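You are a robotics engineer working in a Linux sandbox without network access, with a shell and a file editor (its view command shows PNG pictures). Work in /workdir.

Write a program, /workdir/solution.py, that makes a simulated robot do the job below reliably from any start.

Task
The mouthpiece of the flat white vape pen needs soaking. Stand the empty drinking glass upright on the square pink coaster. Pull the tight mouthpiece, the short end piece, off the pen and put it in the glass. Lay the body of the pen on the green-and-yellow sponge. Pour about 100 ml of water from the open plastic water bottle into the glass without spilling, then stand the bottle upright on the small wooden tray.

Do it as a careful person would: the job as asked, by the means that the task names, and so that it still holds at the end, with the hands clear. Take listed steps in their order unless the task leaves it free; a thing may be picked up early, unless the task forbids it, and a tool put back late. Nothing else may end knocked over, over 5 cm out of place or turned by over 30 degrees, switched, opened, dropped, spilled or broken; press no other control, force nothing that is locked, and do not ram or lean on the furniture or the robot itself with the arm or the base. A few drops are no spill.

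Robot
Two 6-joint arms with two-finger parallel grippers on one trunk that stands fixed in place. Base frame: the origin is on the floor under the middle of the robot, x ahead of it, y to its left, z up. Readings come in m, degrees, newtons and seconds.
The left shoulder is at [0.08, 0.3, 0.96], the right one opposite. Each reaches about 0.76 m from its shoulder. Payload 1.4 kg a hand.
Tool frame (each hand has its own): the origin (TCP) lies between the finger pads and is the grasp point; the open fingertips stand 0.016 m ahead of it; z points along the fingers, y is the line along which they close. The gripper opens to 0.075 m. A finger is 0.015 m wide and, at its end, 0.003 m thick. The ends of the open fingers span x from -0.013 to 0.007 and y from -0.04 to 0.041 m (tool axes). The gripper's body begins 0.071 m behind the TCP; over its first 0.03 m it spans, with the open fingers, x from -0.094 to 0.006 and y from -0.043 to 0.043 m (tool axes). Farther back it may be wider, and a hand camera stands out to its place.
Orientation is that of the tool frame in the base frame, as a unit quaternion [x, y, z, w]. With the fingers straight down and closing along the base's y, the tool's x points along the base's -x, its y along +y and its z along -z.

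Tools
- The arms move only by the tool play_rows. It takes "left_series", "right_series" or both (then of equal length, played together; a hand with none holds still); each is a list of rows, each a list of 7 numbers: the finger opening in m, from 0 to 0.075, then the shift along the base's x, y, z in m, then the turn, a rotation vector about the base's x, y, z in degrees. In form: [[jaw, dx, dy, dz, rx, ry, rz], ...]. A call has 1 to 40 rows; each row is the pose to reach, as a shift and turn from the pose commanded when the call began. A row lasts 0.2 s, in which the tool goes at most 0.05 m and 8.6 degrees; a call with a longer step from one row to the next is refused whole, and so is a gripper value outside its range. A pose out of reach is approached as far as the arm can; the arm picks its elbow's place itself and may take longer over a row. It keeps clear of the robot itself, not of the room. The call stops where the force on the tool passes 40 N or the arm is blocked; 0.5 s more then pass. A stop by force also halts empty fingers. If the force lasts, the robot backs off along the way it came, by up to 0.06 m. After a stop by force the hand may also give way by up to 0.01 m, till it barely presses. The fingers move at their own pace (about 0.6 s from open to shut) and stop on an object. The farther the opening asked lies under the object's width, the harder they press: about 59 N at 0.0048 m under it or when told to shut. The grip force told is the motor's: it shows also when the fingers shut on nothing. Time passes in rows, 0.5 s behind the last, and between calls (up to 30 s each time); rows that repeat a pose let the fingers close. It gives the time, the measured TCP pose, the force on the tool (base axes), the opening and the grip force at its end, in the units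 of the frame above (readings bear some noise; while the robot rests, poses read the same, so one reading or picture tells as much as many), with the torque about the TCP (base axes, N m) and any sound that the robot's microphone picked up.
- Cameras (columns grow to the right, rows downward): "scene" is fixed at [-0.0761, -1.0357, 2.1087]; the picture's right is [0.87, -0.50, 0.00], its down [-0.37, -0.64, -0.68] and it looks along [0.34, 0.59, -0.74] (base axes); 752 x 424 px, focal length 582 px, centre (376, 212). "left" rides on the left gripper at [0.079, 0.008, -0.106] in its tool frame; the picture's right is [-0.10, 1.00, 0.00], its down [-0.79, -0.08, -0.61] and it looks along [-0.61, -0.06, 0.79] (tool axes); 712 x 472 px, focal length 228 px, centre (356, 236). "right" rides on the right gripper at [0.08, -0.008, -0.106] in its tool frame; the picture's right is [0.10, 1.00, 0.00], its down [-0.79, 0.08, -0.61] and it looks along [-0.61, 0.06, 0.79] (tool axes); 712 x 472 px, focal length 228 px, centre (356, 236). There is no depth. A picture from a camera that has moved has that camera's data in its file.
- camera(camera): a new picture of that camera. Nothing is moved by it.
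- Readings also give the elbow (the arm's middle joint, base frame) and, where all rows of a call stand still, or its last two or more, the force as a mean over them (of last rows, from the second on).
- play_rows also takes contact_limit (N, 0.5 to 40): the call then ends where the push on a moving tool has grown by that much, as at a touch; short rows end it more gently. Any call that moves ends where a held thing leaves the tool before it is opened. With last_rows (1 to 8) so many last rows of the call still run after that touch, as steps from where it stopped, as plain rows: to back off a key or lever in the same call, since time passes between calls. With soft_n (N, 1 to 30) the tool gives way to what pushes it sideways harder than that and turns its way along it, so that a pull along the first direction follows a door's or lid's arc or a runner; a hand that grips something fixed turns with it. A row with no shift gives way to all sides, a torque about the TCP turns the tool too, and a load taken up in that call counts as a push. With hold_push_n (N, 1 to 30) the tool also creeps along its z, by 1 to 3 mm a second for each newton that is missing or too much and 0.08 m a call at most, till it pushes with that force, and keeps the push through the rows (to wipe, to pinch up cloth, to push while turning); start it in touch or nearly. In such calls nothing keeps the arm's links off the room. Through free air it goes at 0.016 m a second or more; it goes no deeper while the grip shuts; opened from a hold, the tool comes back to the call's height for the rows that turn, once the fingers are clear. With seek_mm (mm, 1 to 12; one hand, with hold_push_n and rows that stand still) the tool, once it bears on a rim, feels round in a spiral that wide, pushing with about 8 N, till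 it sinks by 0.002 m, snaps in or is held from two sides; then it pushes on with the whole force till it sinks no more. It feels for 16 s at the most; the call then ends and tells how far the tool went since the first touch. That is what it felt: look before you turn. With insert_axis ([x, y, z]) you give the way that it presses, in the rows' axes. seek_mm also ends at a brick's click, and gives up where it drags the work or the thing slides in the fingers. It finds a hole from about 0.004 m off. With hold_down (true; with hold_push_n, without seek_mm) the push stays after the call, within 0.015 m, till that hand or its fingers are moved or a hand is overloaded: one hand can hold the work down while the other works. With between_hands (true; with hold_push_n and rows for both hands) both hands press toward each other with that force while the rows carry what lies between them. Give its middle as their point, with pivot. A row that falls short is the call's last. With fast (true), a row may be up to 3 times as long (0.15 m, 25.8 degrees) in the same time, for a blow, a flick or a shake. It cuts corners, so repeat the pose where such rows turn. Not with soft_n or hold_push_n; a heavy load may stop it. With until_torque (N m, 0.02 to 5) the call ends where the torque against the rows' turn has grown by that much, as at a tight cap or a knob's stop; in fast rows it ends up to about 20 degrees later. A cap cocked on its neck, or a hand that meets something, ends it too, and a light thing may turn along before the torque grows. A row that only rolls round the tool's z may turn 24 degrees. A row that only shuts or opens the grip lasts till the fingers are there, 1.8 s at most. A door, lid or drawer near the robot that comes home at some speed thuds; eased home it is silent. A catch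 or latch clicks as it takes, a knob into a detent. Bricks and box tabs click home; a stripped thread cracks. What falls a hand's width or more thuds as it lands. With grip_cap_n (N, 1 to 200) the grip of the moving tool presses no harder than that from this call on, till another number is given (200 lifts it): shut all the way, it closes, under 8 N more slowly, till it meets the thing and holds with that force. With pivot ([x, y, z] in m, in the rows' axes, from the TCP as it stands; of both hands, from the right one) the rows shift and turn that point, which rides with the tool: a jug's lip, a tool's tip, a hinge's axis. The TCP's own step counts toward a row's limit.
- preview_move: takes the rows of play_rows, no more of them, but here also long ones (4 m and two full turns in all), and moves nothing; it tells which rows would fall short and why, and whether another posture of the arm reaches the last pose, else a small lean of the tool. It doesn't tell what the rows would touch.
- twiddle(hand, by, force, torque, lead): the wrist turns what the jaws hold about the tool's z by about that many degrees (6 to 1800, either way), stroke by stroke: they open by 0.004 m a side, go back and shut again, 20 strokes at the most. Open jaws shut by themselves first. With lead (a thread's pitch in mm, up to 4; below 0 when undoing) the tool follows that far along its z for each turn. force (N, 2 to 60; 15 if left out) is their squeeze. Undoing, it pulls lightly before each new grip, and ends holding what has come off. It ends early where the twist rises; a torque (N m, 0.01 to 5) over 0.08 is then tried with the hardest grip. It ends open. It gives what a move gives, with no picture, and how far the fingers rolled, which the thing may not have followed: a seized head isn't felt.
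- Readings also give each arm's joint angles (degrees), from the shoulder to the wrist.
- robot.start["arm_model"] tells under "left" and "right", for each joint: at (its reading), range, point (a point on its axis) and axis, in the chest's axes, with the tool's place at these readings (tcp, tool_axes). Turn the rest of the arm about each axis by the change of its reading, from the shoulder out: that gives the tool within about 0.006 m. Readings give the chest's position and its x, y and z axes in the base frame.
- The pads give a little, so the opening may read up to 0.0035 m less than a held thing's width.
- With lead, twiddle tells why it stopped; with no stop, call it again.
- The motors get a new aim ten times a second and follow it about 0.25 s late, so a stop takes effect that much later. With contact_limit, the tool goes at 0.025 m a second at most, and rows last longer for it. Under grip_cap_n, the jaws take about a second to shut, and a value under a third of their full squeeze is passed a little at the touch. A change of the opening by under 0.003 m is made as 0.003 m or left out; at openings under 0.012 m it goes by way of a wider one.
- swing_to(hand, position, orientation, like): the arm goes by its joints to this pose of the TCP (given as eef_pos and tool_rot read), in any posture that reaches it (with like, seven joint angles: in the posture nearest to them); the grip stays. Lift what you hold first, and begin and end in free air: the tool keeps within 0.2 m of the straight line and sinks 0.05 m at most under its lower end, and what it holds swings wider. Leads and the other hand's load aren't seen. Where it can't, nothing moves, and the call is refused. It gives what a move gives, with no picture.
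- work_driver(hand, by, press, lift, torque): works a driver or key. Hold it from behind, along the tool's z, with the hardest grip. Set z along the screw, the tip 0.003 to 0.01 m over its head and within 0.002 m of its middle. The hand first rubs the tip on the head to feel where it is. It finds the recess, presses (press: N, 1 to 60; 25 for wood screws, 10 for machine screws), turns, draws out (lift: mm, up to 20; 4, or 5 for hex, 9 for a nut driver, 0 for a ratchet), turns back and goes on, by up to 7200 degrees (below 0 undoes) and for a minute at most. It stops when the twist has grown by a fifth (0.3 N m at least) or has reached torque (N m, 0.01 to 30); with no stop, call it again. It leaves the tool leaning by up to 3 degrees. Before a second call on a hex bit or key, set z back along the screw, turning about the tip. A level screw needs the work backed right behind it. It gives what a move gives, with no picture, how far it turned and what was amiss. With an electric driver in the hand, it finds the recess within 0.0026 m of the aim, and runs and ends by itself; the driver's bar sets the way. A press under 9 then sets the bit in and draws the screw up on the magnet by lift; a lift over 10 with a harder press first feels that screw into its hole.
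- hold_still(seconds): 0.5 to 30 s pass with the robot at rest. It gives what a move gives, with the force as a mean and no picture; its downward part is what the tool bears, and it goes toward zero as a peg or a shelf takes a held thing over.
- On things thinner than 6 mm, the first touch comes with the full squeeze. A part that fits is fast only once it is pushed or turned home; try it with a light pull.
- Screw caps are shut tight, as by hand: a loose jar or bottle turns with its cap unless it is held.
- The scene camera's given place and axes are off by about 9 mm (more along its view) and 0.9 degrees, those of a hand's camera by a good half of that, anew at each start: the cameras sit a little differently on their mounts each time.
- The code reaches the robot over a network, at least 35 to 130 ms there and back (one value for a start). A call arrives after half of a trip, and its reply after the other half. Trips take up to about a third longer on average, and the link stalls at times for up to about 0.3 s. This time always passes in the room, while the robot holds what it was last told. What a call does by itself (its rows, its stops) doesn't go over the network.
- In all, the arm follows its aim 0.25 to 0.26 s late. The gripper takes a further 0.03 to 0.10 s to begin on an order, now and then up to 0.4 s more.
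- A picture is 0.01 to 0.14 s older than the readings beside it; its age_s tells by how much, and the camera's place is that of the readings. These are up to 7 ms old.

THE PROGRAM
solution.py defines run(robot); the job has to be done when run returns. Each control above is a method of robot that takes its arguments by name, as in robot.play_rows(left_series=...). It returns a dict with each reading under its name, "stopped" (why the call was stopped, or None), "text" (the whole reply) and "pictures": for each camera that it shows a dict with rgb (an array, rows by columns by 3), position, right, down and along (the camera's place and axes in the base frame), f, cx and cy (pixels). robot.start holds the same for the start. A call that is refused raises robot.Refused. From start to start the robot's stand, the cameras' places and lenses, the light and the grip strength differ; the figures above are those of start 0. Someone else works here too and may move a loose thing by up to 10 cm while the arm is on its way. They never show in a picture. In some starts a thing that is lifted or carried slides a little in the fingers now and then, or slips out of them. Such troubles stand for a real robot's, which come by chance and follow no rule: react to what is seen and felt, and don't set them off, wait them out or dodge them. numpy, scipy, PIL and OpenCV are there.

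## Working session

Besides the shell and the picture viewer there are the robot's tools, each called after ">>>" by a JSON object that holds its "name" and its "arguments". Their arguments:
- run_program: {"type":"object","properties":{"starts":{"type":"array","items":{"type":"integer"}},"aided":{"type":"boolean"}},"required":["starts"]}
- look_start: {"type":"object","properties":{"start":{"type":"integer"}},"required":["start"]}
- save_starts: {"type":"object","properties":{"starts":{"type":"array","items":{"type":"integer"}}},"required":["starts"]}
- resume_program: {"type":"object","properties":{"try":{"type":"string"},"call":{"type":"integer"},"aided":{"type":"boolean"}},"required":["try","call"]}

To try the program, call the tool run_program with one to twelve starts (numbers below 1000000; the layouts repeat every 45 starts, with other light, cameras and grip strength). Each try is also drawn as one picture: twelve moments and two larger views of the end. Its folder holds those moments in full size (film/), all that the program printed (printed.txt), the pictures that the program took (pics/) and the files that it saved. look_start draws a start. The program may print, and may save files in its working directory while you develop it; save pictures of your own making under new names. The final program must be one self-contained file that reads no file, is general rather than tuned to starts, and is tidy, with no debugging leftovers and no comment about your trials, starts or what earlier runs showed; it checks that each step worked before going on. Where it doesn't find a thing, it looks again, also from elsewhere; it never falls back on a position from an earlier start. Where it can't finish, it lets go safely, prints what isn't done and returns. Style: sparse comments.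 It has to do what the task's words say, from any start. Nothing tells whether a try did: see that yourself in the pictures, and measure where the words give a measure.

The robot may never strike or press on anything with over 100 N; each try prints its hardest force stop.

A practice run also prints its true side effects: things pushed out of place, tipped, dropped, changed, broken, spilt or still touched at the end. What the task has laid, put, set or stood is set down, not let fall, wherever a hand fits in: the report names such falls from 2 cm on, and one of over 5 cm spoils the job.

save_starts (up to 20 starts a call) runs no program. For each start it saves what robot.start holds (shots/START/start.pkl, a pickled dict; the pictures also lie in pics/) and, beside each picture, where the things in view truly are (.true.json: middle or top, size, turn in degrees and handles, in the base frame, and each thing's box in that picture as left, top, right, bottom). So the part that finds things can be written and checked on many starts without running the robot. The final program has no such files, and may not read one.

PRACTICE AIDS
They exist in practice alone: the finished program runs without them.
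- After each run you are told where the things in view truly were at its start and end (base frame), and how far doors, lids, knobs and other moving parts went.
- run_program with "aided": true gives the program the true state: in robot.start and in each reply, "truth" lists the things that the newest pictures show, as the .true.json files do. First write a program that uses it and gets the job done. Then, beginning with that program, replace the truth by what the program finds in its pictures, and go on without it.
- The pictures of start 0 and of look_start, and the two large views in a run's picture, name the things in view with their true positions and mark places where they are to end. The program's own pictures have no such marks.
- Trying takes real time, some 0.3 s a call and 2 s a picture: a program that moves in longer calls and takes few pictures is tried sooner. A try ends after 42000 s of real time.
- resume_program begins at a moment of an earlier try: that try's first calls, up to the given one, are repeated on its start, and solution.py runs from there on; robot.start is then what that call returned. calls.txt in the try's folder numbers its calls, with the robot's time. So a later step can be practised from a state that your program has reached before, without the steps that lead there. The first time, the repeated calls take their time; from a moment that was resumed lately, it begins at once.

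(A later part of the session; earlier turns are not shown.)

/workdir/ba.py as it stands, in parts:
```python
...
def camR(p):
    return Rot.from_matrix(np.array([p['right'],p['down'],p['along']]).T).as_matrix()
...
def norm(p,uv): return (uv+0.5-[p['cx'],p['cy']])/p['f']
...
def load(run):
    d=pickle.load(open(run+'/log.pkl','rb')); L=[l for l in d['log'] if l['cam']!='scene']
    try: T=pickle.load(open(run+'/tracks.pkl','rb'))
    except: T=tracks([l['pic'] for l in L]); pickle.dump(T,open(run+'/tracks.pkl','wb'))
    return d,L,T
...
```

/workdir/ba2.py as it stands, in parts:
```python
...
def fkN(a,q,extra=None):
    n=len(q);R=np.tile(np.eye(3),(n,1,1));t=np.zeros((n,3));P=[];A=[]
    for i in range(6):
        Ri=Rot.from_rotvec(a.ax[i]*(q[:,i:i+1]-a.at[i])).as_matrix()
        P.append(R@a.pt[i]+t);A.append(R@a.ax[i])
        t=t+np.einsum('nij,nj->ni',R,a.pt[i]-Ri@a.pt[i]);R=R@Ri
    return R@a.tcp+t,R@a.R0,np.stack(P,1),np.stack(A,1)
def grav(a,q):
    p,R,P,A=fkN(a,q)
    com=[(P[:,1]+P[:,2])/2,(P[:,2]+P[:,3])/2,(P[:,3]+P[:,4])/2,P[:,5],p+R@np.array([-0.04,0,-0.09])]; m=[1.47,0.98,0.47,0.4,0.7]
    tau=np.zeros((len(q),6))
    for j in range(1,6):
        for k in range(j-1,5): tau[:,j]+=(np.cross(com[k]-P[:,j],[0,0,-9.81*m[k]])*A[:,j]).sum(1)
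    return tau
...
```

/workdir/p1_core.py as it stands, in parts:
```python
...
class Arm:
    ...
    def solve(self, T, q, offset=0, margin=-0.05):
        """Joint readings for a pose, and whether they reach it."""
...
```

View /workdir/v/m.png

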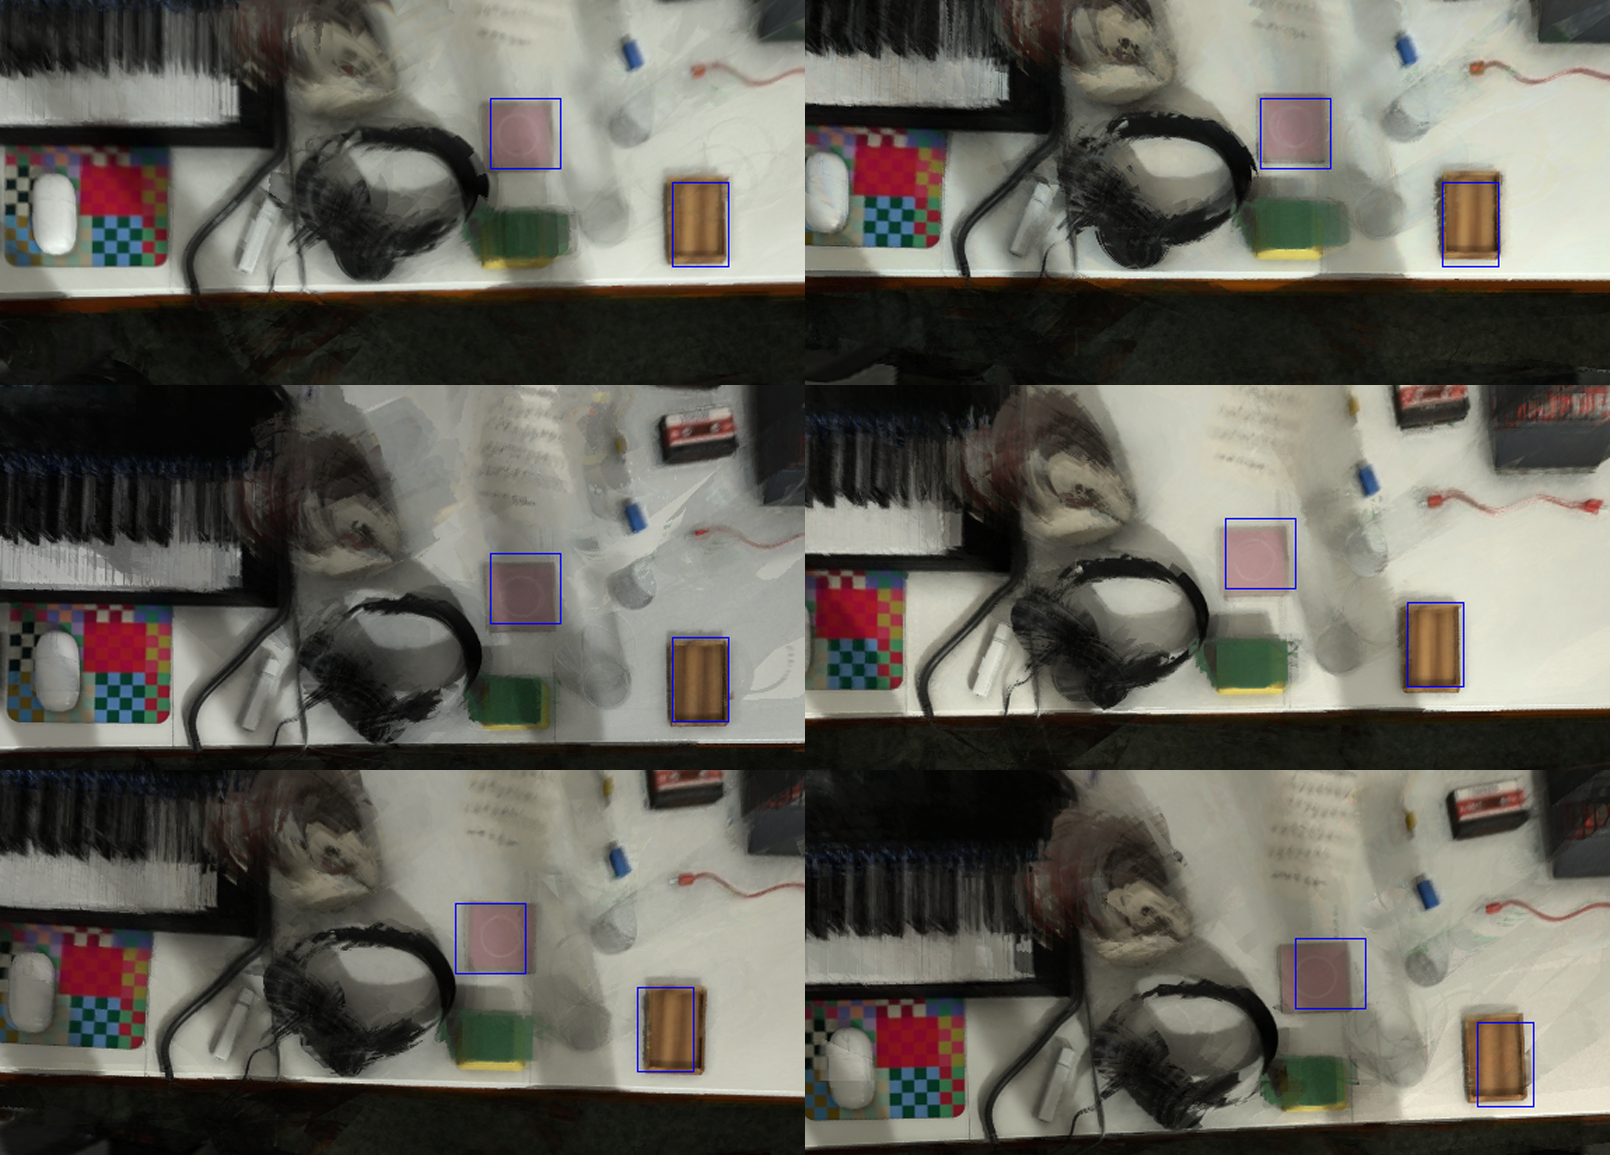

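```bash
cd /workdir; cat > ba3.py <<'E'
from ba2 import *
import copy
d,L,(ci,pi,xy)=load(sys.argv[1]);n=len(L)
H=['left','right'];A=[Arm(d['model'][h]) for h in H]
R0=np.array([camR(l['pic']) for l in L]);t0=np.array([l['pic']['position'] for l in L]);side=np.array([l['cam']=='right' for l in L])*1
q=np.radians([np.array(l['r'][l['cam']+'_joint angles'])[J] for l in L])
base=[fkN(A[s],q[side==s]) for s in(0,1)]; tau=[grav(A[s],q[side==s]) for s in(0,1)]
dirs=[np.sign(np.diff(q[side==s],axis=0,prepend=q[side==s][:1])) for s in(0,1)]
N=40
def poses(th):
    R=R0.copy();t=t0.copy()
    for s in(0,1):
        a=th[N*s:N*s+N];k=side==s
        dq=a[:6]+a[12:18]*tau[s]+a[18:24]*dirs[s]
        B=copy.copy(A[s]);B.pt=B.pt.copy();B.tcp=B.tcp.copy()
        for i,j in((0,1),(1,2)):
            u=A[s].pt[j+1]-A[s].pt[j];u=u/np.linalg.norm(u)*a[30+i];B.pt[j+1:]+=u;B.tcp+=u
        p,Rt=fkN(B,q[k]+dq)[:2]
        Wb=Rot.from_rotvec(a[27:30]).as_matrix(); p=(p-A[s].pt[0])@Wb.T+A[s].pt[0]+a[24:27];Rt=Wb@Rt
        W=Rt@base[s][1].transpose(0,2,1)
        t[k]=p+np.einsum('nij,nj->ni',W,t0[k]-base[s][0])+Rt@a[9:12]+Rt@a[32:35]
        R[k]=Rt@Rot.from_rotvec(a[6:9]).as_matrix()@Rt.transpose(0,2,1)@W@R0[k]
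    return R,t,np.array([th[36:40],th[N+36:N+40]])[side]
z=1e-7
for name,c,bt,br,ll,K in [('offs',z,z,z,z,z),('comp',.003,z,z,z,z),('base t',z,.015,z,z,z),('base t+comp',.003,.015,z,z,z),('base t r+comp',.003,.015,.01,z,z),('all',.003,.015,.01,.003,.003)]:
    sig=np.tile(np.r_[[.05]*6,[.008]*3,[.006]*3,[c]*6,[.003]*6,[bt]*3,[br,br,z],[ll]*2,[z]*4,[K,K,z,z]],2)
    th,X,e,sd=solve(poses,sig,ci,pi,xy,scales=(40,30,20,10,5,3,2,1.5,1,1,.7,.7,.7,.7))
    print(name,round(np.median(e),4),round(np.mean(np.log1p(np.minimum(e,3)**2/.25)),4))
    for s in(0,1):
        a=th[N*s:N*s+N];print('  off',np.degrees(a[:6]),'mount',a[9:12]*1000,'comp',np.degrees(a[13:16]),'base',a[24:27]*1000,np.degrees(a[27:29]),'len',a[30:32]*1000,a[36:38]*100)
E
python3 ba3.py runs/005_start3; python3 ba3.py runs/005_start2
```

```text
offs 0.4337 0.9975
  off [ 2.09  1.02 -0.68 -6.15 -1.37 -0.45] mount [ 4.96  1.67 -8.28] comp [0. 0. 0.] base [-0.  0. -0.] [-0.  0.] len [-0. -0.] [-0. -0.]
  off [-1.58  1.43 -0.92 -0.57  1.8  -2.65] mount [  5.43  -5.36 -17.03] comp [0. 0. 0.] base [ 0. -0.  0.] [ 0. -0.] len [0. 0.] [ 0. -0.]
comp 0.3865 0.9346
  off [ 1.94  0.28 -0.07 -6.53 -1.34 -0.44] mount [ 4.02  1.25 -3.25] comp [0.03 0.02 0.33] base [-0.  0. -0.] [-0.  0.] len [-0.  0.] [-0.  0.]
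  off [-1.56  0.93 -0.93 -0.69  1.74 -2.72] mount [  3.71  -5.   -13.24] comp [0.03 0.08 0.13] base [ 0. -0.  0.] [ 0. -0.] len [0. 0.] [ 0. -0.]
base t 0.4304 0.9895
  off [ 0.49  0.98 -0.72 -6.11 -1.37 -0.45] mount [ 5.04  1.68 -8.39] comp [0. 0. 0.] base [-38.78   2.23   4.7 ] [-0.  0.] len [-0.  0.] [-0. -0.]
  off [ 0.22  1.53 -0.99 -0.58  1.81 -2.64] mount [  5.55  -5.24 -16.75] comp [0. 0. 0.] base [-20.96  -2.9    7.22] [ 0. -0.] len [0. 0.] [ 0. -0.]
base t+comp 0.3832 0.9265
  off [ 0.43  0.32 -0.17 -6.47 -1.35 -0.44] mount [ 4.18  1.28 -3.81] comp [0.03 0.02 0.29] base [-39.04   1.88   7.69] [-0.  0.] len [-0.  0.] [-0. -0.]
  off [ 0.16  1.04 -1.1  -0.68  1.75 -2.71] mount [  3.76  -4.91 -12.6 ] comp [0.03 0.09 0.14] base [-22.42  -3.34  10.81] [ 0. -0.] len [0. 0.] [ 0. -0.]
base t r+comp 0.3789 0.9112
  off [ 0.45  0.27 -0.14 -6.46 -1.31 -0.46] mount [ 4.36  1.24 -3.94] comp [0.02 0.01 0.3 ] base [-40.15   1.17   8.65] [-0.1   0.19] len [-0.  0.] [-0. -0.]
  off [ 0.17  1.07 -1.09 -0.71  1.79 -2.74] mount [  3.39  -4.83 -12.09] comp [0.02 0.11 0.16] base [-22.04  -2.55   3.37] [ 0.22 -0.35] len [0. 0.] [0. 0.]
all 0.371 0.9123
  off [ 0.5   0.16 -0.23 -6.38 -1.3  -0.47] mount [ 2.97  1.29 -4.44] comp [0.03 0.04 0.23] base [-42.4    0.26   8.03] [-0.12  0.22] len [-2.43 -0.55] [-0.26 -0.05]
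  off [ 0.17  0.91 -0.83 -0.75  1.79 -2.74] mount [  3.6   -4.94 -13.06] comp [0.03 0.09 0.19] base [-25.91  -1.7    2.65] [ 0.21 -0.34] len [-0.6  -0.47] [0.18 0.04]
offs 0.4348 1.0451
  off [-1.37  1.67 -0.26  5.93 -0.88 -2.03] mount [ 0.63 -0.67 -0.99] comp [0. 0. 0.] base [ 0.  0. -0.] [0. 0.] len [-0.  0.] [0. 0.]
  off [ 1.64  1.21 -0.15  0.69 -0.64 -4.03] mount [-8.53  2.08 -3.62] comp [ 0.  0. -0.] base [-0. -0.  0.] [-0. -0.] len [0. 0.] [ 0. -0.]
comp 0.3985 0.977
  off [-1.36  0.94 -1.13  5.68 -0.79 -1.99] mount [-0.35 -0.76  5.74] comp [0.03 0.23 0.35] base [ 0.  0. -0.] [0. 0.] len [-0.  0.] [0. 0.]
  off [ 1.51  0.78 -0.18  0.52 -0.69 -4.01] mount [-9.82  2.33 -0.14] comp [0.02 0.09 0.09] base [-0. -0.  0.] [-0. -0.] len [0. 0.] [0. 0.]
base t 0.4376 1.0373
  off [ 1.76  1.52 -0.39  6.11 -0.89 -2.04] mount [ 0.91 -0.64 -1.53] comp [0. 0. 0.] base [20.36 -1.78 13.14] [0. 0.] len [-0.  0.] [0. 0.]
  off [-1.53  1.24  0.08  0.5  -0.62 -4.02] mount [-8.55  2.12 -2.94] comp [0. 0. 0.] base [-12.71  -0.72  20.6 ] [-0. -0.] len [0. 0.] [ 0. -0.]
base t+comp 0.3964 0.9755
  off [ 1.77  0.98 -1.29  5.83 -0.81 -2.  ] mount [-0.18 -0.72  4.7 ] comp [0.02 0.24 0.26] base [19.43 -1.44 17.45] [0. 0.] len [-0.  0.] [0. 0.]
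  off [-1.6   0.79 -0.12  0.43 -0.68 -4.01] mount [-9.89  2.32  0.85] comp [0.02 0.09 0.14] base [-13.45  -1.88  21.82] [-0. -0.] len [0. 0.] [0. 0.]
base t r+comp 0.3817 0.9383
  off [ 1.7   0.45 -0.78  5.82 -0.89 -2.04] mount [ 0.68 -0.99  3.44] comp [0.02 0.18 0.25] base [20.86 -1.43 18.75] [0.27 0.01] len [-0.  0.] [0. 0.]
  off [-1.64  0.8   0.06  0.34 -0.69 -4.02] mount [-10.2    2.17   1.49] comp [0.03 0.07 0.2 ] base [-15.02  -0.64  19.05] [-0.06 -0.76] len [0. 0.] [0. 0.]
all 0.3809 0.9348
  off [ 1.65  0.21 -0.71  5.92 -0.91 -2.  ] mount [ 0.82 -0.83  2.03] comp [0.03 0.18 0.28] base [19.41 -2.59 18.39] [0.25 0.03] len [-1.74 -0.04] [0.31 0.05]
  off [-1.59  0.7   0.25  0.28 -0.69 -4.03] mount [-9.71  2.    0.58] comp [0.03 0.06 0.24] base [-16.54  -0.77  18.01] [-0.06 -0.75] len [ 0.22 -0.36] [0.21 0.08]
```

```bash
cd /workdir && ls && cat p1_core.py p2_rig.py
```

```text
__pycache__
ba.py
ba2.py
ba3.py
build.sh
dev.py
fing.py
fing2.py
kin.py
main.py
mont.py
off.py
p1_core.py
p2_rig.py
p3_calib.py
p6_job.py
pics
rec.py
resp.py
runs
shots
show.py
solution.py
start0
t1.py
t2.py
t3.py
t4.py
tab.py
v
"""Soak the vape pen's mouthpiece: glass on the coaster, mouthpiece in the glass, pen on the sponge, pour, bottle on the tray."""
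import itertools

import cv2
import numpy as np
from scipy import ndimage, sparse
from scipy.spatial.transform import Rotation

X, Y, Z = np.eye(3)
OPEN = 0.075
TIP = 0.016
# Outline of the +y finger in tool axes, y counted from its pad: front edge, tip, back edge.
FINGER = np.array([[6, 21.1, -46.5], [6, 6.8, -11.7], [6, 2.5, 12.2], [5, 1.3, 15.6],
                   [3, 0.5, 16.4], [-7, 0.5, 16.2], [-28.7, 0.5, -11]]) / 1000
JOINTS = [0, 1, 3, 4, 5, 6]


class Failed(Exception):
    """A step can't be finished."""


# ---------------------------------------------------------------- geometry

def unit(v):
    return v / np.linalg.norm(v, axis=-1, keepdims=True)


def turn(axis, degrees):
    return Rotation.from_rotvec(np.radians(degrees) * np.asarray(axis, float)).as_matrix()


def rotvec(R):
    return Rotation.from_matrix(R).as_rotvec()


def heading(v):
    return np.degrees(np.arctan2(v[1], v[0]))


def level(degrees):
    return turn(Z, degrees)[:, 0]


def wrap(degrees, period=360):
    return (degrees + period / 2) % period - period / 2


def facing(yaw, pitch, roll=0):
    """Tool axes: pitch 0 points the fingers down, pitch 90 level along yaw."""
    return turn(Z, yaw) @ turn(Y, 180 - pitch) @ turn(Z, roll)


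def pose(position, axes=np.eye(3)):
    T = np.eye(4)
    T[:3, :3], T[:3, 3] = axes, position
    return T


def shifted(T, by):
    return pose(T[:3, 3] + by, T[:3, :3])


def apply(T, points):
    return np.asarray(points) @ T[:3, :3].T + T[:3, 3]


def blend(A, B, share):
    R = Rotation.from_rotvec(share * rotvec(B[:3, :3] @ A[:3, :3].T)).as_matrix()
    return pose(A[:3, 3] + share * (B[:3, 3] - A[:3, 3]), R @ A[:3, :3])


def gap(A, B):
    """Distance (m) and angle (degrees) between two poses."""
    return np.linalg.norm(A[:3, 3] - B[:3, 3]), np.degrees(np.linalg.norm(rotvec(A[:3, :3] @ B[:3, :3].T)))


inv = np.linalg.inv


# ---------------------------------------------------------------- arms

class Arm:
    """One arm. 'Told' poses are those of the readings; all other poses are true ones, after calibration."""

    def __init__(self, name, start):
        model, chest = start['arm_model'][name], np.array(start['chest position'])
        self.name = name
        self.side = 1 if name == 'left' else -1
        self.home = np.radians(model['at'])[JOINTS]
        self.range = np.radians(model['range'])[JOINTS]
        self.points = np.array(model['point'])[JOINTS] + chest
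        self.axes = unit(np.array(model['axis'])[JOINTS])
        self.tool = pose(chest + model['tcp'], Rotation.from_matrix(np.transpose(model['tool_axes'])).as_matrix())
        self.offset = np.zeros(6)
        self.read(start)
        self.command = self.told
        self.jaw = OPEN
        self.mount = inv(self.told) @ camera_pose(start['pictures'][name])

    def read(self, reply):
        name = self.name
        self.told = pose(reply[name + '_eef_pos'], Rotation.from_quat(reply[name + '_tool_rot']).as_matrix())
        self.q = self.solve(self.told, np.radians(reply[name + '_joint angles'])[JOINTS])[0]
        self.opening = reply[name + '_opening']
        self.force = np.array(reply.get(name + '_mean force', reply[name + '_ft_force']))

    def chain(self, q):
        """Tool pose, and each joint's point and axis."""
        T, points, axes = np.eye(4), [], []
        for R, point, axis in zip(Rotation.from_rotvec(self.axes * (q - self.home)[:, None]).as_matrix(),
                                  self.points, self.axes):
            points.append(apply(T, point))
            axes.append(T[:3, :3] @ axis)
            T = T @ pose(point - R @ point, R)
        return T @ self.tool, np.array(points), np.array(axes)

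    def solve(self, T, q, offset=0, margin=-0.05):
        """Joint readings for a pose, and whether they reach it."""
        for _ in range(60):
            now, points, axes = self.chain(q + offset)
            miss = np.r_[T[:3, 3] - now[:3, 3], 0.2 * rotvec(T[:3, :3] @ now[:3, :3].T)]
            if np.linalg.norm(miss) < 2e-5:
                return q, True
            J = np.vstack([np.cross(axes, now[:3, 3] - points).T, 0.2 * axes.T])
            step = J.T @ np.linalg.solve(J @ J.T + 5e-5 * np.eye(6), miss)
            q = np.clip(q + step * min(1, 0.3 / np.abs(step).max()), self.range[:, 0] + margin, self.range[:, 1] - margin)
        return q, False

    def slack(self, *poses):
        """Degrees that the joints keep from their limits (and the elbow from being straight) over these poses."""
        q, least = self.home, np.inf
        for T in poses:
            q, reached = self.solve(T, q, self.offset)
            if not reached:
                return -1
            least = min(least, (q - self.range[:, 0]).min(), (self.range[:, 1] - q).min(), q[2] - np.radians(22))
        return np.degrees(least)

    def bearing(self, point):
        return heading(point - self.points[0])

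    @property
    def pose(self):
        return self.chain(self.q + self.offset)[0]


def camera_pose(picture):
    axes = np.transpose([picture['right'], picture['down'], picture['along']])
    return pose(picture['position'], Rotation.from_matrix(axes).as_matrix())


class Rig:
    """Moves the arms through true poses and takes pictures."""

    def __init__(self, robot):
        self.robot = robot
        self.left, self.right = Arm('left', robot.start), Arm('right', robot.start)
        self.arms = (self.left, self.right)
        self.time = robot.start['time_s']

    def play(self, commands, **options):
        """Send told poses, a list for each arm; gives why the robot stopped early, if it did."""
        count = max(map(len, commands.values()))
        for first in range(0, count, 40):
            series, last = {}, {}
            for arm, poses in commands.items():
                poses = (poses + poses[-1:] * count)[first:min(count, first + 40)]
                series[arm.name + '_series'] = [
                    [float(arm.jaw), *(T[:3, 3] - arm.command[:3, 3]).tolist(),
                     *np.degrees(rotvec(T[:3, :3] @ arm.command[:3, :3].T)).tolist()] for T in poses]
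                last[arm] = poses[-1]
            reply = self.robot.play_rows(**series, **options)
            self.note(reply)
            for arm in commands:
                arm.command = arm.told if reply['stopped'] else last[arm]
            if reply['stopped']:
                return reply['stopped']
        return None

    def note(self, reply):
        self.time = reply['time_s']
        for arm in self.arms:
            arm.read(reply)

    def move(self, routes, speed=0.15, spin=30, **options):
        """Lead each arm through its poses along straight lines (speed in m/s, spin in degrees/s)."""
        commands = {}
        for arm, route in routes.items():
            q, path, start = arm.q, [], arm.pose
            for goal in route if isinstance(route, list) else [route]:
                far, angle = gap(start, goal)
                rows = int(max(far / (0.2 * speed), angle / (0.2 * spin))) + 1
                for row in range(1, rows + 1):
                    q = arm.solve(blend(start, goal, row / rows), q, arm.offset, margin=0.01)[0]
                    path.append(q)
                start = goal
            lead = arm.solve(arm.command, arm.q)[0] - arm.q
            commands[arm] = [arm.chain(q + lead)[0] for q in path]
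        return self.play(commands, **options)

    def settle(self, arm, goal, within=0.0012, **options):
        """Move, then correct for what the soft joints leave."""
        for _ in range(5):
            stop = self.move({arm: goal}, **options)
            goal = goal[-1] if isinstance(goal, list) else goal
            if stop or gap(arm.pose, goal)[0] < within:
                return stop
        return None

    def grip(self, arm, jaw, force=200):
        arm.jaw = jaw
        self.play({arm: [arm.command] * 3}, grip_cap_n=force)

    def look(self, arm):
        return View(arm, self.robot.camera(camera=arm.name)['pictures'][arm.name])
```

```bash
cd /workdir && cat p3_calib.py p6_job.py solution.py rec.py off.py show.py t4.py
```

```text
# ---------------------------------------------------------------- pictures

def finger_outline(side, opening):
    return (FINGER + [0, opening / 2, 0]) * [1, side, 1]


class View:
    """A hand camera's picture together with the arm's state."""

    def __init__(self, arm, picture):
        self.arm, self.q, self.opening = arm, arm.q, arm.opening
        self.rgb = picture['rgb']
        self.f, self.centre = picture['f'], np.array([picture['cx'], picture['cy']]) - 0.5
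        self.locate()

    def locate(self):
        self.tool = self.arm.chain(self.q + self.arm.offset)[0]
        self.camera = self.tool @ self.arm.mount
        hidden = np.zeros(self.rgb.shape[:2], np.uint8)
        body = list(itertools.product((-0.09, 0.007), (-0.05, 0.05), (-0.061, -0.09)))
        motor = list(itertools.product((-0.07, -0.02), (-0.033, 0.033), (-0.07, -0.16)))
        for part in [body, motor] + [np.vstack([finger_outline(side, self.opening), [
                (x, side * (self.opening / 2 + y), -0.065) for x in (-0.09, 0.007) for y in (0, 0.027)]]) for side in (1, -1)]:
            corners = self.project(apply(self.tool, part))
            cv2.fillConvexPoly(hidden, cv2.convexHull(np.round(corners).astype(np.int32)), 1)
        self.free = 1 - cv2.dilate(hidden, np.ones((5, 5), np.uint8))
        self.free[:2] = self.free[-2:] = self.free[:, :2] = self.free[:, -2:] = 0

    def project(self, points):
        local = (points - self.camera[:3, 3]) @ self.camera[:3, :3]
        depth = local[..., 2:]
        return np.where(depth > 0.005, local[..., :2] / np.maximum(depth, 0.005) * self.f + self.centre, -1e4)

    def rays(self, pixels):
        flat = (np.asarray(pixels) - self.centre) / self.f
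        return unit(np.concatenate([flat, np.ones_like(flat[..., :1])], -1)) @ self.camera[:3, :3].T


def sample(image, pixels):
    """Bilinear lookup; zero outside the picture."""
    return ndimage.map_coordinates(image, [pixels[..., 1], pixels[..., 0]], output=np.float32, order=1)


def along(line, count):
    """Evenly spread points on each piece of a polyline, with their directions."""
    line = np.asarray(line, float)
    share = (np.arange(count) + 0.5)[:, None, None] / count
    step = np.diff(line, axis=0)
    return (line[:-1] + share * step).reshape(-1, 3), np.tile(unit(step), (count, 1))


def climb(score, start, steps, rounds=5):
    """Grid search that narrows round the best; score takes rows of parameters."""
    best, steps = np.array(start, float), np.array(steps, float)
    grid = np.array(list(itertools.product(*[range(-2, 3) if step else [0] for step in steps])))
    grid = grid[np.argsort(np.abs(grid).sum(1), kind='stable')]
    for _ in range(rounds):
        trials = best + grid * steps
        scores = score(trials)
        best, steps = trials[scores.argmax()], steps / 2
    return best, scores.max()


# ---------------------------------------------------------------- calibration

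def fit_mount(arm, views):
    """Shift the camera on its mount until the open fingers appear where they are seen."""
    shades = [cv2.GaussianBlur(np.log(view.rgb.mean(2, np.float32) + 8), (0, 0), 0.8) for view in views]
    view = views[0]
    points, normals = [], []
    for side in (1, -1):
        spots, directions = along(finger_outline(side, view.opening)[:6], 6)
        a, b = (view.project(apply(view.tool, p)) for p in (spots, spots + 0.001 * directions))
        points.append(spots)
        normals.append(side * unit(b - a)[:, ::-1] * [-1, 1])
    points, normals = np.vstack(points), np.vstack(normals)

    def score(shifts, reach):
        pixels = view.project(apply(view.tool, points - shifts[:, None]))
        steps = [sample(shade, pixels + reach * normals) - sample(shade, pixels - reach * normals) for shade in shades]
        return np.tanh(np.maximum(steps, 0)).mean((0, 2))

    grid = np.array(list(itertools.product(np.arange(-0.022, 0.0221, 0.002), repeat=3)))
    rough = grid[score(grid, 3).argmax()]
    shift, quality = climb(lambda shifts: score(shifts, 1.2), rough, [0.0015] * 3)
    if quality > 0.15:
        arm.mount = shifted(arm.mount, shift)
    return quality > 0.15


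def feature_tracks(views):
    """Spots seen in several pictures: for each sighting its view, its track and its pixel."""
    sift = cv2.SIFT_create(1500, contrastThreshold=0.02, enable_precise_upscale=True)
    features = []
    for view in views:
        grey = np.uint8(255 * (view.rgb.mean(2) / 255) ** 0.7)
        keys, codes = sift.detectAndCompute(grey, cv2.erode(view.free, np.ones((15, 15), np.uint8)))
        features.append((np.array([key.pt for key in keys]), np.sqrt(codes / codes.sum(1, keepdims=True))))
    first = np.cumsum([0] + [len(pixels) for pixels, _ in features])
    links = []
    for i, j in itertools.combinations(range(len(views)), 2):
        alike = features[i][1] @ features[j][1].T
        a, b = np.arange(len(alike)), alike.argmax(1)
        best, mutual = alike[a, b], alike.argmax(0)[b] == a
        alike[a, b] = 0
        keep = mutual & (1 - best < 0.56 * (1 - alike.max(1)))
        a, b = a[keep], b[keep]
        if len(a) < 20:
            continue
        flat = [(features[k][0][n] - views[k].centre) / views[k].f for k, n in ((i, a), (j, b))]
        agree = cv2.findEssentialMat(*flat, np.eye(3), cv2.USAC_MAGSAC, 0.999, 1.5 / views[i].f)[1]
        if agree is not None and agree.sum() >= 20:
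            links.append(np.c_[first[i] + a, first[j] + b][agree.ravel() > 0])
    if not links:
        raise Failed('the pictures share no features to calibrate on')
    links = np.vstack(links)
    graph = sparse.coo_matrix((np.ones(len(links)), links.T), shape=(first[-1], first[-1]))
    track = sparse.csgraph.connected_components(graph, directed=False)[1]
    seen_in = np.repeat(np.arange(len(views)), np.diff(first))
    sightings = np.bincount(track)
    distinct = np.bincount(np.unique(np.c_[track, seen_in], axis=0)[:, 0])
    keep = ((sightings >= 3) & (sightings == distinct))[track]
    return seen_in[keep], np.unique(track[keep], return_inverse=True)[1], np.vstack([p for p, _ in features])[keep]


def block_rows(blocks, column, width):
    """Sparse matrix with one block in each row of blocks."""
    return sparse.bsr_matrix((blocks, column, np.arange(len(blocks) + 1)),
                             shape=(len(blocks) * blocks.shape[1], width * blocks.shape[2])).tocsr()


def calibrate(arms, views):
    """Bundle adjustment for the joints' zero offsets and the cameras' mounts; gives the room's points and the error."""
    mount_spread = [0.0005 if fit_mount(arm, [v for v in views if v.arm is arm]) else 0.005 for arm in arms]
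    for view in views:
        view.locate()
    seen_in, track, pixels = feature_tracks(views)
    f, count = views[0].f, track.max() + 1
    flat = (pixels - views[0].centre) / f
    mounts = [arm.mount for arm in arms]
    # Unknowns: for each arm six offsets and its mount's turn and shift; for each picture the joints' play.
    spread = np.concatenate([[0.05] * 6 + [0.007] * 3 + [s] * 3 for s in mount_spread] + [[0.002] * 6 * len(views)])
    guess, points = np.zeros(len(spread)), None
    for tolerance in (40, 30, 20, 10, 5, 3, 2, 1.5, 1, 1, 0.7, 0.7, 0.7, 0.7):
        cameras, effect = np.zeros((len(views), 4, 4)), np.zeros((len(views), 6, len(guess)))
        for k, view in enumerate(views):
            n = arms.index(view.arm)
            own, play = 12 * n, 12 * len(arms) + 6 * k
            view.arm.offset = guess[own:own + 6].copy()
            view.arm.mount = pose(guess[own + 9:own + 12], Rotation.from_rotvec(guess[own + 6:own + 9]).as_matrix()) @ mounts[n]
            tool, pivots, axes = view.arm.chain(view.q + view.arm.offset + guess[play:play + 6])
            cameras[k] = tool @ view.arm.mount
            pivots, axes = np.vstack([pivots, [tool[:3, 3]] * 3]), np.vstack([axes, tool[:3, :3].T])
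            effect[k, :, own:own + 9] = np.c_[axes, np.cross(axes, cameras[k, :3, 3] - pivots)].T
            effect[k, 3:, own + 9:own + 12] = tool[:3, :3]
            effect[k, :, play:play + 6] = effect[k, :, own:own + 6]
        R, eye = cameras[seen_in, :3, :3], cameras[seen_in, :3, 3]
        if points is None:
            rays = unit(np.einsum('nij,nj->ni', R, np.c_[flat, np.ones(len(flat))]))
            points = np.array([ndimage.mean(c, track, range(count)) for c in (eye + 0.5 * rays).T]).T
        offsets = points[track] - eye
        local = np.einsum('nji,nj->ni', R, offsets)
        depth = np.maximum(local[:, 2:], 0.03)
        miss = f * (local[:, :2] / depth - flat)
        error = np.linalg.norm(miss, axis=1)
        weight = 2 * (local[:, 2] > 0.05) / np.hypot(1, error / tolerance) * np.where(error > 6 * tolerance, 0.05, 1)
        slope = np.concatenate([np.tile(np.eye(2), (len(flat), 1, 1)), -(local[:, :2] / depth)[..., None]], 2)
        by_point = (f * weight / depth[:, 0])[:, None, None] * slope @ R.transpose(0, 2, 1)
        Jc = block_rows(np.concatenate([np.cross(by_point, offsets[:, None]), -by_point], 2), seen_in, len(views))
        Jp = block_rows(by_point, track, count)
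        normal = np.tile(100 * np.eye(3), (count, 1, 1))
        np.add.at(normal, track, by_point.transpose(0, 2, 1) @ by_point)
        loose, link = block_rows(inv(normal), np.arange(count), count), Jc.T @ Jp
        miss, effect = (miss * weight[:, None]).ravel(), effect.reshape(-1, len(guess))
        step = -np.linalg.solve(effect.T @ (Jc.T @ Jc - link @ loose @ link.T).toarray() @ effect + np.diag(spread ** -2),
                                effect.T @ (Jc.T @ miss - link @ (loose @ (Jp.T @ miss))) + guess / spread ** 2)
        points = points - (loose @ (Jp.T @ miss + link.T @ (effect @ step))).reshape(-1, 3)
        guess += step
    for view, camera in zip(views, cameras):
        view.locate()
        view.camera = camera
    return points[ndimage.maximum(error, track, range(count)) < 1], np.median(error)


# ---------------------------------------------------------------- the job

# Poses for the survey, left hand then right: x, y, z, yaw, pitch, roll.
SURVEY = [((0.36, 0.30, 1.02, 0, 15, 0), (0.36, -0.30, 1.02, 0, 15, 0)),
          ((0.48, 0.42, 1.02, 15, 30, 35), (0.42, 0.02, 1.03, 25, 28, 30)),
          ((0.32, 0.38, 1.06, -15, 25, -30), (0.50, -0.10, 1.03, 10, 35, -20)),
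          ((0.55, 0.30, 1.08, -20, 55, 0), (0.55, -0.30, 1.08, 20, 55, 0)),
          ((0.50, 0.10, 1.03, -10, 35, 20), (0.32, -0.38, 1.06, 15, 25, 30)),
          ((0.42, -0.02, 1.03, -25, 28, -30), (0.48, -0.42, 1.02, -15, 30, -35)),
          ((0.28, 0.16, 1.02, -20, 8, 20), (0.28, -0.16, 1.02, 20, 8, -20)),
          ((0.42, 0.28, 1.02, -35, 22, 0), (0.42, -0.28, 1.02, 35, 22, 0))]
import sys; sys.path.insert(0,'/workdir')
from main import *
from rec import Rec
def run(robot):
    g=Rig(Rec(robot))
    for a in g.arms: g.look(a)
    for pair in SURVEY:
        T={a:pose(p[:3],facing(*p[3:])) for a,p in zip(g.arms,pair)}
        s=g.move(T)
        if s or min(a.slack(T[a]) for a in T)<3: print(pair,s,[a.slack(T[a]) for a in T])
        for a in g.arms: g.look(a)
import pickle
class Rec:
    """Development only: logs every call and reply."""
    def __init__(s,robot):
        s._r=robot; s.start=robot.start; s.Refused=robot.Refused; s.f=open('calls.pkl','wb'); s.n=0; s._put('start',{},robot.start)
    def _put(s,n,kw,r):
        r=dict(r); r['pictures']={c:{k:v for k,v in p.items() if k!='rgb'} for c,p in r.get('pictures',{}).items()}
        pickle.dump((s.n,n,kw,r),s.f); s.f.flush()
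    def __getattr__(s,n):
        def f(**kw):
            s.n+=1; r=getattr(s._r,n)(**kw); s._put(n,kw,r); return r
        return f
def calls(run):
    out=[]
    with open(run+'/calls.pkl','rb') as f:
        while True:
            try: out.append(pickle.load(f))
            except EOFError: return out
# offline helpers: rebuild views from a run
import main as m, numpy as np, pickle, cv2, rec, copy
np.set_printoptions(precision=2,suppress=True,linewidth=170)
def views_from_log(run,start):
    d=pickle.load(open(run+'/log.pkl','rb')); st=pickle.load(open(f'shots/{start}/start.pkl','rb'))
    arms=(m.Arm('left',st),m.Arm('right',st)); V=[]
    for l in d['log']:
        if l['cam']=='scene':continue
        a=arms[l['cam']=='right']; a.read(l['r']); V.append(m.View(a,l['pic']))
    return arms,V,d
def views_from_run(run):
    C=rec.calls(run); st=C[0][3]; arms=(m.Arm('left',st),m.Arm('right',st)); V=[]
    import glob; files=iter(f for f in sorted(glob.glob(run+'/pics/*.png'),key=lambda f:int(f.split('/')[-1].split('_')[0])) if '/000_' not in f and 'scene' not in f)
    for n,name,kw,r in C[1:]:
        if 'left_eef_pos' in r:
            for a in arms:a.read(r)
            t=r['time_s']
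        if name=='camera' and kw['camera']!='scene':
            c=kw['camera'];p=dict(r['pictures'][c]);p['rgb']=cv2.imread(next(files))[...,::-1].copy()
            v=m.View(arms[c=='right'],p); v.n=n; v.truth=r.get('truth'); v.t=locals().get('t',0); V.append(v)
    return arms,V,C
def truth0(start):
    T={}
    for c in ['scene','left','right']:
        import json
        for t in json.load(open(f'/workdir/shots/{start%45}/pics/000_{c}.true.json'))['things']: T.setdefault(t['name'],t)
    return T
import pickle,sys,numpy as np,cv2
def grid(ims,cols=2,scale=1,out='v/m.png',labels=None):
    ims=[cv2.resize(np.ascontiguousarray(i),None,fx=scale,fy=scale,interpolation=cv2.INTER_CUBIC if scale>1 else cv2.INTER_AREA) for i in ims]
    H=max(i.shape[0] for i in ims);W=max(i.shape[1] for i in ims)
    M=np.zeros((H*((len(ims)+cols-1)//cols),W*cols,3),np.uint8)
    for k,i in enumerate(ims):
        if i.ndim==2: i=np.dstack([i]*3)
        i=i.copy()
        if labels: cv2.putText(i,str(labels[k]),(4,14),0,0.45,(255,255,0),1)
        M[k//cols*H:k//cols*H+i.shape[0],k%cols*W:k%cols*W+i.shape[1]]=i
    cv2.imwrite('/workdir/'+out,M[...,::-1])
if __name__=='__main__':
    L=pickle.load(open(sys.argv[1]+'/log.pkl','rb'))['log']
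    idx=[int(a) for a in sys.argv[2].split(',')]
    grid([L[i]['pic']['rgb'][::-1,::-1] if L[i]['cam']!='scene' else L[i]['pic']['rgb'] for i in idx],cols=int(sys.argv[3]) if len(sys.argv)>3 else 2,scale=float(sys.argv[4]) if len(sys.argv)>4 else 1,labels=[f"{i} {L[i]['cam']} {L[i]['tag']}" for i in idx])
from off import *; import time,sys
from show import grid
def ortho(v,z,x0=.3,x1=.85,y0=-.55,y1=.6,res=.002):
    gx,gy=np.meshgrid(np.arange(x1,x0,-res),np.arange(y1,y0,-res),indexing='ij')
    px=v.project(np.dstack([gx,gy,np.full_like(gx,z)])).astype(np.float32)
    return cv2.remap(v.rgb,px,None,cv2.INTER_LINEAR),cv2.remap(v.free,px,None,cv2.INTER_NEAREST)
if __name__=='__main__':
  ims=[]
  for s in(0,1,11,6,7,37):
    run=f'runs/009_start{s}'; arms,V,C=views_from_run(run); t=time.time(); M0=[a.mount for a in arms]
    P,e=m.calibrate(arms,V)
    k=(np.abs(P[:,2]-0.75)<0.02)&(P[:,0]<0.95); h,b=np.histogram(P[k,2],np.arange(.73,.77,.001)); z=b[np.convolve(h,[1,1,1],'same').argmax()]+.0005
    c=np.array([0,0,z]);A=np.c_[P[:,0]-.55,P[:,1],np.ones(len(P))]
    for tol in(.004,.003,.002,.002):
        k=np.abs(A@c-P[:,2])<tol; c=np.linalg.lstsq(A[k],P[k,2],rcond=None)[0]
    print(run,len(P),round(e,2),round(time.time()-t,1),'table',round(z,4),k.sum(),np.degrees(c[:2]),round(c[2],4))
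    for a,M in zip(arms,M0):
        print('   ',np.degrees(a.offset),np.degrees(m.rotvec(a.mount[:3,:3]@M[:3,:3].T)),1000*(a.mount@m.inv(M))[:3,3])
    pickle.dump((arms,V,P),open(run+'/cal.pkl','wb'))
    O=[ortho(v,c[2]+.002) for v in V]; I=np.ma.masked_array([o[0] for o in O],[np.dstack([o[1]==0]*3) for o in O]); im=np.ma.median(I,0).filled(0).astype(np.uint8)
    T=truth0(s)
    for n,(a,b) in(('coaster',(.05,.05)),('wooden tray',(.06,.04))):
        x,y,_=T[n]['centre']; cv2.rectangle(im,(round((.6-y-b)/.002),round((.85-x-a)/.002)),(round((.6-y+b)/.002),round((.85-x+a)/.002)),(0,0,255))
    ims.append(im)
  grid(ims,cols=2,scale=1.4)
```

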